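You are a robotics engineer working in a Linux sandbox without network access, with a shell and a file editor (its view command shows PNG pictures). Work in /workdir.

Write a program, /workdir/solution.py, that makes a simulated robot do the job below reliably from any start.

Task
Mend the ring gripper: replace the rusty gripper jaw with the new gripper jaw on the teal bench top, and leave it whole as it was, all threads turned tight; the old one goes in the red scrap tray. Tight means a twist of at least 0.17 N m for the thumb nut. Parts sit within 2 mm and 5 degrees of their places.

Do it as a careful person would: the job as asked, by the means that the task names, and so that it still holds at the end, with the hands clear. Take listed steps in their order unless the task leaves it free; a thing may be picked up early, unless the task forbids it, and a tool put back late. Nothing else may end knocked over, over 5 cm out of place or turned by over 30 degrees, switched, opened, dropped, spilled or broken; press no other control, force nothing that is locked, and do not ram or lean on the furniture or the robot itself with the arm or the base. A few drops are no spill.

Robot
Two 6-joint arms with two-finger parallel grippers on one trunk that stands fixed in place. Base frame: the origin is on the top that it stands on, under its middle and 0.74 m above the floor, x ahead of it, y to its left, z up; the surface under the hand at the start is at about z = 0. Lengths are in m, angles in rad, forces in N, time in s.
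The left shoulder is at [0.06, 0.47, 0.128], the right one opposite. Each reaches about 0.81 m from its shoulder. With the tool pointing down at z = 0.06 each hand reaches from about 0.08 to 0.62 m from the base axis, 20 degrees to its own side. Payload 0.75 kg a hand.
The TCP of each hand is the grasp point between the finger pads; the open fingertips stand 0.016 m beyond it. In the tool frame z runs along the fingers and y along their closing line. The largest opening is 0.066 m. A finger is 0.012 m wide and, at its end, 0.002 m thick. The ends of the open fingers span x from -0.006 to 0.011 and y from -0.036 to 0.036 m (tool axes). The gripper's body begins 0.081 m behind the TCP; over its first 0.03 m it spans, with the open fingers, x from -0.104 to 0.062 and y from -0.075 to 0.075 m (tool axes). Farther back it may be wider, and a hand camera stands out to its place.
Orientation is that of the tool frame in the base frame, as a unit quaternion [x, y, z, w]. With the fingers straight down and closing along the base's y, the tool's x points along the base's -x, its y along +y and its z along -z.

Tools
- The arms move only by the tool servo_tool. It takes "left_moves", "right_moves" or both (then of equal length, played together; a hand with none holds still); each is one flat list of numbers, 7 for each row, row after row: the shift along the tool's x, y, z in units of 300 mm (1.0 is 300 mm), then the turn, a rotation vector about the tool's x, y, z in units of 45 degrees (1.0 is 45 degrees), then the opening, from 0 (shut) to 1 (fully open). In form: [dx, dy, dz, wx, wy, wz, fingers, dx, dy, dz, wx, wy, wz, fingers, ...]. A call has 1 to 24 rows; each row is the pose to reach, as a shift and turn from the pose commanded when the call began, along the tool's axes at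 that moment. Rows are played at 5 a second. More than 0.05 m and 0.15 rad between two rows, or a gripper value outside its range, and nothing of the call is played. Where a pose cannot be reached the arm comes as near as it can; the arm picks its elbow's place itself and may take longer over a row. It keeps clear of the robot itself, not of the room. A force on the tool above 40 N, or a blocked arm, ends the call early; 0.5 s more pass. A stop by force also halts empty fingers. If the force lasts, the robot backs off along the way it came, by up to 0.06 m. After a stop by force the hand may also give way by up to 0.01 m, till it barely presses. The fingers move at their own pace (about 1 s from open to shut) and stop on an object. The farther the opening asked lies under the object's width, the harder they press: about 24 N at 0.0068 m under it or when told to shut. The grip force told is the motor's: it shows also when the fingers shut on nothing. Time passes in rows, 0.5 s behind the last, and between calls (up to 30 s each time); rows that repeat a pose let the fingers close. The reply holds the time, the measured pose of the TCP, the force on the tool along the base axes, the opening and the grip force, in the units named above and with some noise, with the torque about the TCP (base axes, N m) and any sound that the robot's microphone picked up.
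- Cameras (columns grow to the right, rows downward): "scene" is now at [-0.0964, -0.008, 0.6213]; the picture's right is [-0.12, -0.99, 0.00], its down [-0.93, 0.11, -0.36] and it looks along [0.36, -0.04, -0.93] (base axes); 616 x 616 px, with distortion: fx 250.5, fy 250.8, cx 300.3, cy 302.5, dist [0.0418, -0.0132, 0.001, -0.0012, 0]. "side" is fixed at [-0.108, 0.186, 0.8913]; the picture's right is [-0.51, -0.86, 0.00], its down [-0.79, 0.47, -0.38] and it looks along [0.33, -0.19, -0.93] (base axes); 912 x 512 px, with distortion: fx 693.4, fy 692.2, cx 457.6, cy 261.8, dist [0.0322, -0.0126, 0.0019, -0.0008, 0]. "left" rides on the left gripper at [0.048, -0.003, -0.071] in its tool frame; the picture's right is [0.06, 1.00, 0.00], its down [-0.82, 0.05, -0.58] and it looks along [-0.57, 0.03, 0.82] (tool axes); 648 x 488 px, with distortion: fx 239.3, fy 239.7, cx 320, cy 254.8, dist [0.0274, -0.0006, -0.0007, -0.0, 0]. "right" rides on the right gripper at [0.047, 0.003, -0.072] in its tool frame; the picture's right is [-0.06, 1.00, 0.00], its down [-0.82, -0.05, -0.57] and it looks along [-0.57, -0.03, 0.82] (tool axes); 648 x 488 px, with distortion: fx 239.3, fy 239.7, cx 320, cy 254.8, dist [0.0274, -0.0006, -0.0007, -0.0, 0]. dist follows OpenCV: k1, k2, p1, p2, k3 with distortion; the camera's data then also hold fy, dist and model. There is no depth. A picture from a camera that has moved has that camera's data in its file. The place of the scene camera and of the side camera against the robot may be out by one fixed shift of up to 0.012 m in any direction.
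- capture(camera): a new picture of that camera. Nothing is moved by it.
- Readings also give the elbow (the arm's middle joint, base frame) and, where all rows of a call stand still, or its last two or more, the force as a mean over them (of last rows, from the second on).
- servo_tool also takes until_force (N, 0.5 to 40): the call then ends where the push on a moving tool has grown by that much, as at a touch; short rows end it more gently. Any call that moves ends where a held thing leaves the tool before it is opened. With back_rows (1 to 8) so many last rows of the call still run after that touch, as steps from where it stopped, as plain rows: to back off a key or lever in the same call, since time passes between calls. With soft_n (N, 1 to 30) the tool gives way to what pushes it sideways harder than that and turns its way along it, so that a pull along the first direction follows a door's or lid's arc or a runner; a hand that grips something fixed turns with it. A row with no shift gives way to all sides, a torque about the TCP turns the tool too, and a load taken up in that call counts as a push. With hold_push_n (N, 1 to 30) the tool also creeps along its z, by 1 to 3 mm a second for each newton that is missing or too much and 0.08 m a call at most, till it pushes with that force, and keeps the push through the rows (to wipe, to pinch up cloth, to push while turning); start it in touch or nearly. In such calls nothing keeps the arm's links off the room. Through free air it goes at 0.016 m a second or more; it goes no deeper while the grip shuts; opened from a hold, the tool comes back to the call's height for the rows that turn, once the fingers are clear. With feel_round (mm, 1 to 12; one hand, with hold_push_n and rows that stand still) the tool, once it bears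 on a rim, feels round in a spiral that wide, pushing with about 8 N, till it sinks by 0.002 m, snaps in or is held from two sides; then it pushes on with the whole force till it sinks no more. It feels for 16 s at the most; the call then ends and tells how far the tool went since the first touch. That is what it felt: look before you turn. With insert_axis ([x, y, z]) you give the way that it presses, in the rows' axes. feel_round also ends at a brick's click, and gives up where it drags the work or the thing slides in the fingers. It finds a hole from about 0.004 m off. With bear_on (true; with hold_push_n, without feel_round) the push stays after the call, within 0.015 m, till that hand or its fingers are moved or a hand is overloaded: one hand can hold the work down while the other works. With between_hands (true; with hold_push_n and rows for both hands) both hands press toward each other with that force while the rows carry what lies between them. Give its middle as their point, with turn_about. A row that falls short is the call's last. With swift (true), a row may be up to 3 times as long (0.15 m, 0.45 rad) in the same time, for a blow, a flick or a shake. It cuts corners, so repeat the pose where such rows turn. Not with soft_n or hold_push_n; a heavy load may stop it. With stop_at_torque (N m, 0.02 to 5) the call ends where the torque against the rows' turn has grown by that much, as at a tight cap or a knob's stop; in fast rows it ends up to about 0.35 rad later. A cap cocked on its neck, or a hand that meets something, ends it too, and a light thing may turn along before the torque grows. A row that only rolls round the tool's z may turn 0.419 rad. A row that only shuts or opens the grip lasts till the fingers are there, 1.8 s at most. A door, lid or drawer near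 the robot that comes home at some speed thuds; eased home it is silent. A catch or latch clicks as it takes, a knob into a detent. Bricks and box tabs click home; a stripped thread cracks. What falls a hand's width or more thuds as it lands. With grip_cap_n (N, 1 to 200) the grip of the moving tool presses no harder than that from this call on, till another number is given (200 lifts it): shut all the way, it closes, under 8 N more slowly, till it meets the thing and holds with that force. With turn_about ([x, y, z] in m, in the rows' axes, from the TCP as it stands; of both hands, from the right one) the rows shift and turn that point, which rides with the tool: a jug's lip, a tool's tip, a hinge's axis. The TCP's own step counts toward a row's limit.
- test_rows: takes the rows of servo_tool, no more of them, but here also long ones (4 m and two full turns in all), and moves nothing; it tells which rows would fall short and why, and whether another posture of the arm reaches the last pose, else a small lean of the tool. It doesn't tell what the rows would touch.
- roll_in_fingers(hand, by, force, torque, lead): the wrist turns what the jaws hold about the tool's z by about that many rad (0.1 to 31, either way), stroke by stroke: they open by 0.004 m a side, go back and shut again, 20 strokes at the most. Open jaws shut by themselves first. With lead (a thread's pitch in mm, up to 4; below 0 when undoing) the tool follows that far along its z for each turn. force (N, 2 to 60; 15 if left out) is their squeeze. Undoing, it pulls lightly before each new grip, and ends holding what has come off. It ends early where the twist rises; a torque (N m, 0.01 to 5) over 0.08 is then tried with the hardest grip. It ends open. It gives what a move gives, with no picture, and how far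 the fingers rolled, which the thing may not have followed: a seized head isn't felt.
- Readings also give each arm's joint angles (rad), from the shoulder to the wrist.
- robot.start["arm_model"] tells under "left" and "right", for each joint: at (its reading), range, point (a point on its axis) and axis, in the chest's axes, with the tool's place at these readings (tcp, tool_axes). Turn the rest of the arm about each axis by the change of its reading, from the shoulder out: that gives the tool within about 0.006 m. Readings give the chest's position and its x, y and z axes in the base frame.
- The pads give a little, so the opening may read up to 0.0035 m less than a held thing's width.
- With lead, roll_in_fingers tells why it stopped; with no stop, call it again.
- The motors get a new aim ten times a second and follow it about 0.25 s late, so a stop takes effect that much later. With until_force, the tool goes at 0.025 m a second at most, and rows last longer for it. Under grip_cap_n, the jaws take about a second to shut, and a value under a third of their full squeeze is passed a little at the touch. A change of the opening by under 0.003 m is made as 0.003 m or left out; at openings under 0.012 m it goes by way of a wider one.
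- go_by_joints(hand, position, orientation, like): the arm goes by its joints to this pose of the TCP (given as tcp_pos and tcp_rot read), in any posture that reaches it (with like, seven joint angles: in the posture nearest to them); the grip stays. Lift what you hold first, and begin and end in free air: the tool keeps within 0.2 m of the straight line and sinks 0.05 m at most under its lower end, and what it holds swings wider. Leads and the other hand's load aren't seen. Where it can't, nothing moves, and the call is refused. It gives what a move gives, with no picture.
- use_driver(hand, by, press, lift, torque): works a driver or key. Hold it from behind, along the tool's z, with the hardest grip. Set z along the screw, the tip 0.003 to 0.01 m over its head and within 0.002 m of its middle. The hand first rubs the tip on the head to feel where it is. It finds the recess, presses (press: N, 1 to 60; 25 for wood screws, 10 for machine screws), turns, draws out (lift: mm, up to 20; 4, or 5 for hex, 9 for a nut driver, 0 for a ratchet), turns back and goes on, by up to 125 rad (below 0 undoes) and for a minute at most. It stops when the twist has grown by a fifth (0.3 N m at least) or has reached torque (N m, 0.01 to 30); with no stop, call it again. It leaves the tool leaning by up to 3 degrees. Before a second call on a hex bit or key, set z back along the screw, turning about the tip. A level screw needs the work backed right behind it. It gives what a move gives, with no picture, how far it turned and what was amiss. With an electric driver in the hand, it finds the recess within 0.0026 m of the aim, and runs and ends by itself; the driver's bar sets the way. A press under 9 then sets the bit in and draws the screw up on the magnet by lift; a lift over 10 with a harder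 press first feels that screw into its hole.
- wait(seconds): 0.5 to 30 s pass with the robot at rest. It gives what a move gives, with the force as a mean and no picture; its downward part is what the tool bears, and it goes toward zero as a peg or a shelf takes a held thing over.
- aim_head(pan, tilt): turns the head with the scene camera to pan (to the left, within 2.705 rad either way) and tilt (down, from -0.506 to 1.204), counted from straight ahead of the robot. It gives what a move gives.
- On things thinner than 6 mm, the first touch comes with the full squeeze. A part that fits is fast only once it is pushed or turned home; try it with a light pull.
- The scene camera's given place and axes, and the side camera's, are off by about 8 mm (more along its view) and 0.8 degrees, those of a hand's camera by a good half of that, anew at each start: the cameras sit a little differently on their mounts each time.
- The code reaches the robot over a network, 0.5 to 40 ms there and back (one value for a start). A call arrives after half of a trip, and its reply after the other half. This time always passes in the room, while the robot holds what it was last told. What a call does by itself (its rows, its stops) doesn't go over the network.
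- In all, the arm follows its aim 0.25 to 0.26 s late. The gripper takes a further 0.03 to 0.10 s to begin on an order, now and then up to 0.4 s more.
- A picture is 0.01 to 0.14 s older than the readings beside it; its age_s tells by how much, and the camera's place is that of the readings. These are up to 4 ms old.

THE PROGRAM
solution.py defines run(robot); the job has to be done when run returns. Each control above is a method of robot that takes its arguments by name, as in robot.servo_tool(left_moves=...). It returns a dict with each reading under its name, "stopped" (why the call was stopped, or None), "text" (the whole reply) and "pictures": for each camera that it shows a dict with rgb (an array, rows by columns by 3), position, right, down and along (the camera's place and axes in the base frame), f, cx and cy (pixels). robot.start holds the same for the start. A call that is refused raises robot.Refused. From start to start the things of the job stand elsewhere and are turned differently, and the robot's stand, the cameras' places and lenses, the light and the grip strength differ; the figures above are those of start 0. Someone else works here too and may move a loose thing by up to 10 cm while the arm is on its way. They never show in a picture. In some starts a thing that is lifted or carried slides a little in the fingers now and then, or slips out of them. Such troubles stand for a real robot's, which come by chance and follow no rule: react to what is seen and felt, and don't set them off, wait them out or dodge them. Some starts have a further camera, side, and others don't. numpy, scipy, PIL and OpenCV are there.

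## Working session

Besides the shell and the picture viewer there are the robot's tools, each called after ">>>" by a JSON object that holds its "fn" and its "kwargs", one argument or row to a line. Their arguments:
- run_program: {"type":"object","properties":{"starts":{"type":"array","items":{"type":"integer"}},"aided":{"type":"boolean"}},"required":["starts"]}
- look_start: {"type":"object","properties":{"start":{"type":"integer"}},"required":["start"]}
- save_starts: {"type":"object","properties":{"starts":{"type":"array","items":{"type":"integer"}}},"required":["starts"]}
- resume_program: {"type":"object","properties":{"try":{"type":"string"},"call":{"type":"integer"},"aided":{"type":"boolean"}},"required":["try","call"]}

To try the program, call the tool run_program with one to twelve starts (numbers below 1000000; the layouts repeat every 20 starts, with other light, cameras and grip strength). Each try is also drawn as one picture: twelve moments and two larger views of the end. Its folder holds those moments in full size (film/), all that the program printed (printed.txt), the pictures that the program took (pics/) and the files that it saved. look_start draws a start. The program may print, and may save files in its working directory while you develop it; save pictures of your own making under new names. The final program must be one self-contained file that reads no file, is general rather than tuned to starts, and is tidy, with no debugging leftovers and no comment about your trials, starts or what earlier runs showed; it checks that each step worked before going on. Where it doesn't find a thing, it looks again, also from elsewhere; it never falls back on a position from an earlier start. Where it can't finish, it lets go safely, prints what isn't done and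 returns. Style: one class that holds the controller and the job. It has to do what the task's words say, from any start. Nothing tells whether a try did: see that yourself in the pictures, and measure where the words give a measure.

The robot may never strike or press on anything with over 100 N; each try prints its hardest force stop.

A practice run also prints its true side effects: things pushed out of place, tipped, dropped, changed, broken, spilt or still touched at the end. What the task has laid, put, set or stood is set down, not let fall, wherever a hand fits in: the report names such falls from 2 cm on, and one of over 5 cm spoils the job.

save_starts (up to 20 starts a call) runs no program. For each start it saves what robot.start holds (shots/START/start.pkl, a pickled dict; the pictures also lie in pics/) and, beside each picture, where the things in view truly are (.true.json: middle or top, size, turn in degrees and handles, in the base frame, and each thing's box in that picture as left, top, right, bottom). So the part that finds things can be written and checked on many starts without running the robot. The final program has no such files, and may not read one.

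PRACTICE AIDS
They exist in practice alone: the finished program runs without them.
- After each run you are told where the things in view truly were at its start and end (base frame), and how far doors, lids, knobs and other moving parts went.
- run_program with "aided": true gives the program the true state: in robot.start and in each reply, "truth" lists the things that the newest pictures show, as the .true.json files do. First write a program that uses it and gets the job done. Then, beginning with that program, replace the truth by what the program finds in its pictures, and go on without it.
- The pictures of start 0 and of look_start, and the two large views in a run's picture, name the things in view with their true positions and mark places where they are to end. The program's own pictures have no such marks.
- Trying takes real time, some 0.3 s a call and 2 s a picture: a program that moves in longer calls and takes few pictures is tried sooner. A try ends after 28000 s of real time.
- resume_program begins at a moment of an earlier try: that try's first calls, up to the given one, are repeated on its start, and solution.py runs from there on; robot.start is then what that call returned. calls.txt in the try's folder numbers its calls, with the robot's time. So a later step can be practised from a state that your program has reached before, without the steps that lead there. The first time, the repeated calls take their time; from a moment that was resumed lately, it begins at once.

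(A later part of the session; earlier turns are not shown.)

>>> {"fn": "run_program", "kwargs": {
  "starts": [0,1,2,3,5,6,7,8]
}}

```text
start 0: the program ran to its end; ended at 3 s after 2 calls; force stops 0; side effects: none; picture: runs/015_start0/film.png
truly, at the start (base frame, m): gripper jaw middle [0.208, 0.207, 0.024], turned 138.0 degrees; gripper jaw middle [0.172, 0.043, 0.066], turned 30.0 degrees; gripper jaw middle [0.128, 0.043, 0.066], turned 150.0 degrees; jaw cover middle [0.15, 0.03, 0.072], turned -90.0 degrees; guard ring middle [0.15, 0.03, 0.075], turned -90.0 degrees; thumb nut middle [0.189, 0.008, 0.086], turned -90.0 degrees; thumb nut middle [0.15, 0.075, 0.086], turned -90.0 degrees; thumb nut middle [0.111, 0.008, 0.086], turned -90.0 degrees; rusty gripper jaw middle [0.15, 0.005, 0.066], turned -90.0 degrees; red scrap tray top [0.144, -0.161, 0.004], turned -109.0 degrees; leaflet middle [0.386, -0.016, 0.133], turned -84.0 degrees; scrap tray middle [0.144, -0.161, 0.015], turned -109.0 degrees
truly, at the end (base frame, m): gripper jaw middle [0.208, 0.207, 0.024], turned 138.0 degrees; gripper jaw middle [0.172, 0.043, 0.066], turned 30.0 degrees; gripper jaw middle [0.128, 0.043, 0.066], turned 150.0 degrees; jaw cover middle [0.15, 0.03, 0.072], turned -90.0 degrees; guard ring middle [0.15, 0.03, 0.075], turned -90.0 degrees; thumb nut middle [0.189, 0.008, 0.086], turned -90.0 degrees; thumb nut middle [0.15, 0.075, 0.086], turned -90.0 degrees; thumb nut middle [0.111, 0.008, 0.086], turned -90.0 degrees; rusty gripper jaw middle [0.15, 0.005, 0.066], turned -90.0 degrees; red scrap tray top [0.144, -0.161, 0.004], turned -109.0 degrees; leaflet middle [0.386, -0.016, 0.133], turned -84.0 degrees; scrap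 tray middle [0.144, -0.161, 0.015], turned -109.0 degrees
grip 18.7 19.6 0.0 0.0 ['scene', 'right', 'left', 'side']
grip 18.6 18.7 0.0 0.0
['stopped', 'text', 'time_s', 'left_tcp_pos', 'left_tcp_rot', 'left_contact_force', 'left_mean force', 'left_wrist_torque', 'left_width', 'left_gripper_force', 'left_joint angles', 'left_elbow', 'right_tcp_pos', 'right_tcp_rot', 'right_contact_force', 'right_mean force', 'right_wrist_torque', 'right_width', 'right_gripper_force', 'right_joint angles', 'right_elbow', "left joints allow a turn about the tool's z of", "right joints allow a turn about the tool's z of", 'chest position', 'chest axes', 'head pan, tilt', 'pictures']

start 1: the program ran to its end; ended at 3 s after 2 calls; force stops 0; side effects: none; picture: runs/015_start1/film.png
truly, at the start (base frame, m): gripper jaw middle [0.175, 0.157, 0.024], turned -172.0 degrees; gripper jaw middle [0.172, 0.043, 0.066], turned 30.0 degrees; gripper jaw middle [0.128, 0.043, 0.066], turned 150.0 degrees; jaw cover middle [0.15, 0.03, 0.072], turned -90.0 degrees; guard ring middle [0.15, 0.03, 0.075], turned -90.0 degrees; thumb nut middle [0.189, 0.008, 0.086], turned -90.0 degrees; thumb nut middle [0.15, 0.075, 0.086], turned -90.0 degrees; thumb nut middle [0.111, 0.008, 0.086], turned -90.0 degrees; rusty gripper jaw middle [0.15, 0.005, 0.066], turned -90.0 degrees; red scrap tray top [0.11, -0.286, 0.004], turned -100.0 degrees; leaflet middle [0.361, -0.068, 0.133], turned -99.0 degrees; scrap tray middle [0.11, -0.286, 0.015], turned -100.0 degrees
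truly, at the end (base frame, m): gripper jaw middle [0.175, 0.157, 0.024], turned -172.0 degrees; gripper jaw middle [0.172, 0.043, 0.066], turned 30.0 degrees; gripper jaw middle [0.128, 0.043, 0.066], turned 150.0 degrees; jaw cover middle [0.15, 0.03, 0.072], turned -90.0 degrees; guard ring middle [0.15, 0.03, 0.075], turned -90.0 degrees; thumb nut middle [0.189, 0.008, 0.086], turned -90.0 degrees; thumb nut middle [0.15, 0.075, 0.086], turned -90.0 degrees; thumb nut middle [0.111, 0.008, 0.086], turned -90.0 degrees; rusty gripper jaw middle [0.15, 0.005, 0.066], turned -90.0 degrees; red scrap tray top [0.11, -0.286, 0.004], turned -100.0 degrees; leaflet middle [0.361, -0.068, 0.133], turned -99.0 degrees; scrap tray middle [0.11, -0.286, 0.015], turned -100.0 degrees
grip 23.0 25.9 0.0 0.0 ['scene', 'right', 'left', 'side']
grip 22.8 26.3 0.0 0.0
['stopped', 'text', 'time_s', 'left_tcp_pos', 'left_tcp_rot', 'left_contact_force', 'left_mean force', 'left_wrist_torque', 'left_width', 'left_gripper_force', 'left_joint angles', 'left_elbow', 'right_tcp_pos', 'right_tcp_rot', 'right_contact_force', 'right_mean force', 'right_wrist_torque', 'right_width', 'right_gripper_force', 'right_joint angles', 'right_elbow', "left joints allow a turn about the tool's z of", "right joints allow a turn about the tool's z of", 'chest position', 'chest axes', 'head pan, tilt', 'pictures']

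start 2: the program ran to its end; ended at 3 s after 2 calls; force stops 0; side effects: none; picture: runs/015_start2/film.png
truly, at the start (base frame, m): gripper jaw middle [0.338, -0.141, 0.024], turned 54.0 degrees; gripper jaw middle [0.272, -0.057, 0.066], turned 30.0 degrees; gripper jaw middle [0.228, -0.057, 0.066], turned 150.0 degrees; jaw cover middle [0.25, -0.07, 0.072], turned -90.0 degrees; guard ring middle [0.25, -0.07, 0.075], turned -90.0 degrees; thumb nut middle [0.289, -0.092, 0.086], turned -90.0 degrees; thumb nut middle [0.25, -0.025, 0.086], turned -90.0 degrees; thumb nut middle [0.211, -0.092, 0.086], turned -90.0 degrees; rusty gripper jaw middle [0.25, -0.095, 0.066], turned -90.0 degrees; red scrap tray top [0.215, -0.284, 0.004], turned -72.0 degrees; leaflet middle [0.5, -0.042, 0.133], turned -92.0 degrees; scrap tray middle [0.215, -0.284, 0.015], turned -72.0 degrees
truly, at the end (base frame, m): gripper jaw middle [0.338, -0.141, 0.024], turned 54.0 degrees; gripper jaw middle [0.272, -0.057, 0.066], turned 30.0 degrees; gripper jaw middle [0.228, -0.057, 0.066], turned 150.0 degrees; jaw cover middle [0.25, -0.07, 0.072], turned -90.0 degrees; guard ring middle [0.25, -0.07, 0.075], turned -90.0 degrees; thumb nut middle [0.289, -0.092, 0.086], turned -90.0 degrees; thumb nut middle [0.25, -0.025, 0.086], turned -90.0 degrees; thumb nut middle [0.211, -0.092, 0.086], turned -90.0 degrees; rusty gripper jaw middle [0.25, -0.095, 0.066], turned -90.0 degrees; red scrap tray top [0.215, -0.284, 0.004], turned -72.0 degrees; leaflet middle [0.5, -0.042, 0.133], turned -92.0 degrees; scrap tray middle [0.215, -0.284, 0.015], turned -72.0 degrees
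grip 16.9 15.2 0.0 0.0 ['scene', 'right', 'left', 'side']
grip 16.5 14.9 0.0 0.0
['stopped', 'text', 'time_s', 'left_tcp_pos', 'left_tcp_rot', 'left_contact_force', 'left_mean force', 'left_wrist_torque', 'left_width', 'left_gripper_force', 'left_joint angles', 'left_elbow', 'right_tcp_pos', 'right_tcp_rot', 'right_contact_force', 'right_mean force', 'right_wrist_torque', 'right_width', 'right_gripper_force', 'right_joint angles', 'right_elbow', "left joints allow a turn about the tool's z of", "right joints allow a turn about the tool's z of", 'chest position', 'chest axes', 'head pan, tilt', 'pictures']

start 3: the program ran to its end; ended at 3 s after 2 calls; force stops 0; side effects: none; picture: runs/015_start3/film.png
truly, at the start (base frame, m): gripper jaw middle [0.066, 0.105, 0.024], turned 116.0 degrees; gripper jaw middle [0.172, -0.057, 0.066], turned 30.0 degrees; gripper jaw middle [0.128, -0.057, 0.066], turned 150.0 degrees; jaw cover middle [0.15, -0.07, 0.072], turned -90.0 degrees; guard ring middle [0.15, -0.07, 0.075], turned -90.0 degrees; thumb nut middle [0.189, -0.092, 0.086], turned -90.0 degrees; thumb nut middle [0.15, -0.025, 0.086], turned -90.0 degrees; thumb nut middle [0.111, -0.092, 0.086], turned -90.0 degrees; rusty gripper jaw middle [0.15, -0.095, 0.066], turned -90.0 degrees; red scrap tray top [0.11, -0.277, 0.004], turned -121.0 degrees; leaflet middle [0.376, -0.132, 0.133], turned -80.0 degrees; scrap tray middle [0.11, -0.277, 0.015], turned -121.0 degrees
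truly, at the end (base frame, m): gripper jaw middle [0.066, 0.105, 0.024], turned 116.0 degrees; gripper jaw middle [0.172, -0.057, 0.066], turned 30.0 degrees; gripper jaw middle [0.128, -0.057, 0.066], turned 150.0 degrees; jaw cover middle [0.15, -0.07, 0.072], turned -90.0 degrees; guard ring middle [0.15, -0.07, 0.075], turned -90.0 degrees; thumb nut middle [0.189, -0.092, 0.086], turned -90.0 degrees; thumb nut middle [0.15, -0.025, 0.086], turned -90.0 degrees; thumb nut middle [0.111, -0.092, 0.086], turned -90.0 degrees; rusty gripper jaw middle [0.15, -0.095, 0.066], turned -90.0 degrees; red scrap tray top [0.11, -0.277, 0.004], turned -121.0 degrees; leaflet middle [0.376, -0.132, 0.133], turned -80.0 degrees; scrap tray middle [0.11, -0.277, 0.015], turned -121.0 degrees
grip 24.6 25.1 0.0 0.0 ['scene', 'right', 'left', 'side']
grip 25.2 24.8 0.0 0.0
['stopped', 'text', 'time_s', 'left_tcp_pos', 'left_tcp_rot', 'left_contact_force', 'left_mean force', 'left_wrist_torque', 'left_width', 'left_gripper_force', 'left_joint angles', 'left_elbow', 'right_tcp_pos', 'right_tcp_rot', 'right_contact_force', 'right_mean force', 'right_wrist_torque', 'right_width', 'right_gripper_force', 'right_joint angles', 'right_elbow', "left joints allow a turn about the tool's z of", "right joints allow a turn about the tool's z of", 'chest position', 'chest axes', 'head pan, tilt', 'pictures']

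start 5: the program ran to its end; ended at 3 s after 2 calls; force stops 0; side effects: none; picture: runs/015_start5/film.png
truly, at the start (base frame, m): gripper jaw middle [0.128, 0.16, 0.024], turned -156.0 degrees; gripper jaw middle [0.272, 0.143, 0.066], turned 30.0 degrees; gripper jaw middle [0.228, 0.143, 0.066], turned 150.0 degrees; jaw cover middle [0.25, 0.13, 0.072], turned -90.0 degrees; guard ring middle [0.25, 0.13, 0.075], turned -90.0 degrees; thumb nut middle [0.289, 0.108, 0.086], turned -90.0 degrees; thumb nut middle [0.25, 0.175, 0.086], turned -90.0 degrees; thumb nut middle [0.211, 0.108, 0.086], turned -90.0 degrees; rusty gripper jaw middle [0.25, 0.105, 0.066], turned -90.0 degrees; red scrap tray top [0.222, -0.137, 0.004], turned -77.0 degrees; leaflet middle [0.493, 0.163, 0.133], turned -101.0 degrees; scrap tray middle [0.222, -0.137, 0.015], turned -77.0 degrees
truly, at the end (base frame, m): gripper jaw middle [0.128, 0.16, 0.024], turned -156.0 degrees; gripper jaw middle [0.272, 0.143, 0.066], turned 30.0 degrees; gripper jaw middle [0.228, 0.143, 0.066], turned 150.0 degrees; jaw cover middle [0.25, 0.13, 0.072], turned -90.0 degrees; guard ring middle [0.25, 0.13, 0.075], turned -90.0 degrees; thumb nut middle [0.289, 0.108, 0.086], turned -90.0 degrees; thumb nut middle [0.25, 0.175, 0.086], turned -90.0 degrees; thumb nut middle [0.211, 0.108, 0.086], turned -90.0 degrees; rusty gripper jaw middle [0.25, 0.105, 0.066], turned -90.0 degrees; red scrap tray top [0.222, -0.137, 0.004], turned -77.0 degrees; leaflet middle [0.493, 0.163, 0.133], turned -101.0 degrees; scrap tray middle [0.222, -0.137, 0.015], turned -77.0 degrees
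grip 22.5 23.5 0.0 0.0 ['scene', 'right', 'left', 'side']
grip 22.4 23.5 0.0 0.0
['stopped', 'text', 'time_s', 'left_tcp_pos', 'left_tcp_rot', 'left_contact_force', 'left_mean force', 'left_wrist_torque', 'left_width', 'left_gripper_force', 'left_joint angles', 'left_elbow', 'right_tcp_pos', 'right_tcp_rot', 'right_contact_force', 'right_mean force', 'right_wrist_torque', 'right_width', 'right_gripper_force', 'right_joint angles', 'right_elbow', "left joints allow a turn about the tool's z of", "right joints allow a turn about the tool's z of", 'chest position', 'chest axes', 'head pan, tilt', 'pictures']

start 6: the program ran to its end; ended at 3 s after 2 calls; force stops 0; side effects: none; picture: runs/015_start6/film.png
truly, at the start (base frame, m): gripper jaw middle [0.222, 0.246, 0.024], turned -99.0 degrees; gripper jaw middle [0.272, 0.043, 0.066], turned 30.0 degrees; gripper jaw middle [0.228, 0.043, 0.066], turned 150.0 degrees; jaw cover middle [0.25, 0.03, 0.072], turned -90.0 degrees; guard ring middle [0.25, 0.03, 0.075], turned -90.0 degrees; thumb nut middle [0.289, 0.008, 0.086], turned -90.0 degrees; thumb nut middle [0.25, 0.075, 0.086], turned -90.0 degrees; thumb nut middle [0.211, 0.008, 0.086], turned -90.0 degrees; rusty gripper jaw middle [0.25, 0.005, 0.066], turned -90.0 degrees; red scrap tray top [0.135, -0.261, 0.004], turned -75.0 degrees; leaflet middle [0.43, 0.015, 0.133], turned -91.0 degrees; scrap tray middle [0.135, -0.261, 0.015], turned -75.0 degrees
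truly, at the end (base frame, m): gripper jaw middle [0.222, 0.246, 0.024], turned -99.0 degrees; gripper jaw middle [0.272, 0.043, 0.066], turned 30.0 degrees; gripper jaw middle [0.228, 0.043, 0.066], turned 150.0 degrees; jaw cover middle [0.25, 0.03, 0.072], turned -90.0 degrees; guard ring middle [0.25, 0.03, 0.075], turned -90.0 degrees; thumb nut middle [0.289, 0.008, 0.086], turned -90.0 degrees; thumb nut middle [0.25, 0.075, 0.086], turned -90.0 degrees; thumb nut middle [0.211, 0.008, 0.086], turned -90.0 degrees; rusty gripper jaw middle [0.25, 0.005, 0.066], turned -90.0 degrees; red scrap tray top [0.135, -0.261, 0.004], turned -75.0 degrees; leaflet middle [0.43, 0.015, 0.133], turned -91.0 degrees; scrap tray middle [0.135, -0.261, 0.015], turned -75.0 degrees
grip 24.3 25.2 0.0 0.0 ['scene', 'right', 'left', 'side']
grip 24.9 24.8 0.0 0.0
['stopped', 'text', 'time_s', 'left_tcp_pos', 'left_tcp_rot', 'left_contact_force', 'left_mean force', 'left_wrist_torque', 'left_width', 'left_gripper_force', 'left_joint angles', 'left_elbow', 'right_tcp_pos', 'right_tcp_rot', 'right_contact_force', 'right_mean force', 'right_wrist_torque', 'right_width', 'right_gripper_force', 'right_joint angles', 'right_elbow', "left joints allow a turn about the tool's z of", "right joints allow a turn about the tool's z of", 'chest position', 'chest axes', 'head pan, tilt', 'pictures']

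start 7: the program ran to its end; ended at 4 s after 2 calls; force stops 0; side effects: none; picture: runs/015_start7/film.png
truly, at the start (base frame, m): gripper jaw middle [0.324, 0.161, 0.024], turned -156.0 degrees; gripper jaw middle [0.272, 0.043, 0.066], turned 30.0 degrees; gripper jaw middle [0.228, 0.043, 0.066], turned 150.0 degrees; jaw cover middle [0.25, 0.03, 0.072], turned -90.0 degrees; guard ring middle [0.25, 0.03, 0.075], turned -90.0 degrees; thumb nut middle [0.289, 0.008, 0.086], turned -90.0 degrees; thumb nut middle [0.25, 0.075, 0.086], turned -90.0 degrees; thumb nut middle [0.211, 0.008, 0.086], turned -90.0 degrees; rusty gripper jaw middle [0.25, 0.005, 0.066], turned -90.0 degrees; red scrap tray top [0.147, -0.201, 0.004], turned -96.0 degrees; leaflet middle [0.503, 0.026, 0.133], turned -90.0 degrees; scrap tray middle [0.147, -0.201, 0.015], turned -96.0 degrees
truly, at the end (base frame, m): gripper jaw middle [0.324, 0.161, 0.024], turned -156.0 degrees; gripper jaw middle [0.272, 0.043, 0.066], turned 30.0 degrees; gripper jaw middle [0.228, 0.043, 0.066], turned 150.0 degrees; jaw cover middle [0.25, 0.03, 0.072], turned -90.0 degrees; guard ring middle [0.25, 0.03, 0.075], turned -90.0 degrees; thumb nut middle [0.289, 0.008, 0.086], turned -90.0 degrees; thumb nut middle [0.25, 0.075, 0.086], turned -90.0 degrees; thumb nut middle [0.211, 0.008, 0.086], turned -90.0 degrees; rusty gripper jaw middle [0.25, 0.005, 0.066], turned -90.0 degrees; red scrap tray top [0.147, -0.201, 0.004], turned -96.0 degrees; leaflet middle [0.503, 0.026, 0.133], turned -90.0 degrees; scrap tray middle [0.147, -0.201, 0.015], turned -96.0 degrees
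grip 24.5 25.1 0.0 0.0 ['scene', 'right', 'left', 'side']
grip 24.7 24.4 0.0 0.0
['stopped', 'text', 'time_s', 'left_tcp_pos', 'left_tcp_rot', 'left_contact_force', 'left_mean force', 'left_wrist_torque', 'left_width', 'left_gripper_force', 'left_joint angles', 'left_elbow', 'right_tcp_pos', 'right_tcp_rot', 'right_contact_force', 'right_mean force', 'right_wrist_torque', 'right_width', 'right_gripper_force', 'right_joint angles', 'right_elbow', "left joints allow a turn about the tool's z of", "right joints allow a turn about the tool's z of", 'chest position', 'chest axes', 'head pan, tilt', 'pictures']

start 8: the program ran to its end; ended at 3 s after 2 calls; force stops 0; side effects: none; picture: runs/015_start8/film.png
truly, at the start (base frame, m): gripper jaw middle [0.245, 0.206, 0.024], turned -5.0 degrees; gripper jaw middle [0.122, 0.093, 0.066], turned 30.0 degrees; gripper jaw middle [0.078, 0.093, 0.066], turned 150.0 degrees; jaw cover middle [0.1, 0.08, 0.072], turned -90.0 degrees; guard ring middle [0.1, 0.08, 0.075], turned -90.0 degrees; thumb nut middle [0.139, 0.058, 0.086], turned -90.0 degrees; thumb nut middle [0.1, 0.125, 0.086], turned -90.0 degrees; thumb nut middle [0.061, 0.058, 0.086], turned -90.0 degrees; rusty gripper jaw middle [0.1, 0.055, 0.066], turned -90.0 degrees; red scrap tray top [0.063, -0.134, 0.004], turned -97.0 degrees
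truly, at the end (base frame, m): gripper jaw middle [0.245, 0.206, 0.024], turned -5.0 degrees; gripper jaw middle [0.122, 0.093, 0.066], turned 30.0 degrees; gripper jaw middle [0.078, 0.093, 0.066], turned 150.0 degrees; jaw cover middle [0.1, 0.08, 0.072], turned -90.0 degrees; guard ring middle [0.1, 0.08, 0.075], turned -90.0 degrees; thumb nut middle [0.139, 0.058, 0.086], turned -90.0 degrees; thumb nut middle [0.1, 0.125, 0.086], turned -90.0 degrees; thumb nut middle [0.061, 0.058, 0.086], turned -90.0 degrees; rusty gripper jaw middle [0.1, 0.055, 0.066], turned -90.0 degrees; red scrap tray top [0.063, -0.134, 0.004], turned -97.0 degrees
grip 16.7 16.6 0.0 0.0 ['scene', 'right', 'left', 'side']
grip 16.8 17.1 0.0 0.0
['stopped', 'text', 'time_s', 'left_tcp_pos', 'left_tcp_rot', 'left_contact_force', 'left_mean force', 'left_wrist_torque', 'left_width', 'left_gripper_force', 'left_joint angles', 'left_elbow', 'right_tcp_pos', 'right_tcp_rot', 'right_contact_force', 'right_mean force', 'right_wrist_torque', 'right_width', 'right_gripper_force', 'right_joint angles', 'right_elbow', "left joints allow a turn about the tool's z of", "right joints allow a turn about the tool's z of", 'chest position', 'chest axes', 'head pan, tilt', 'pictures']
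```

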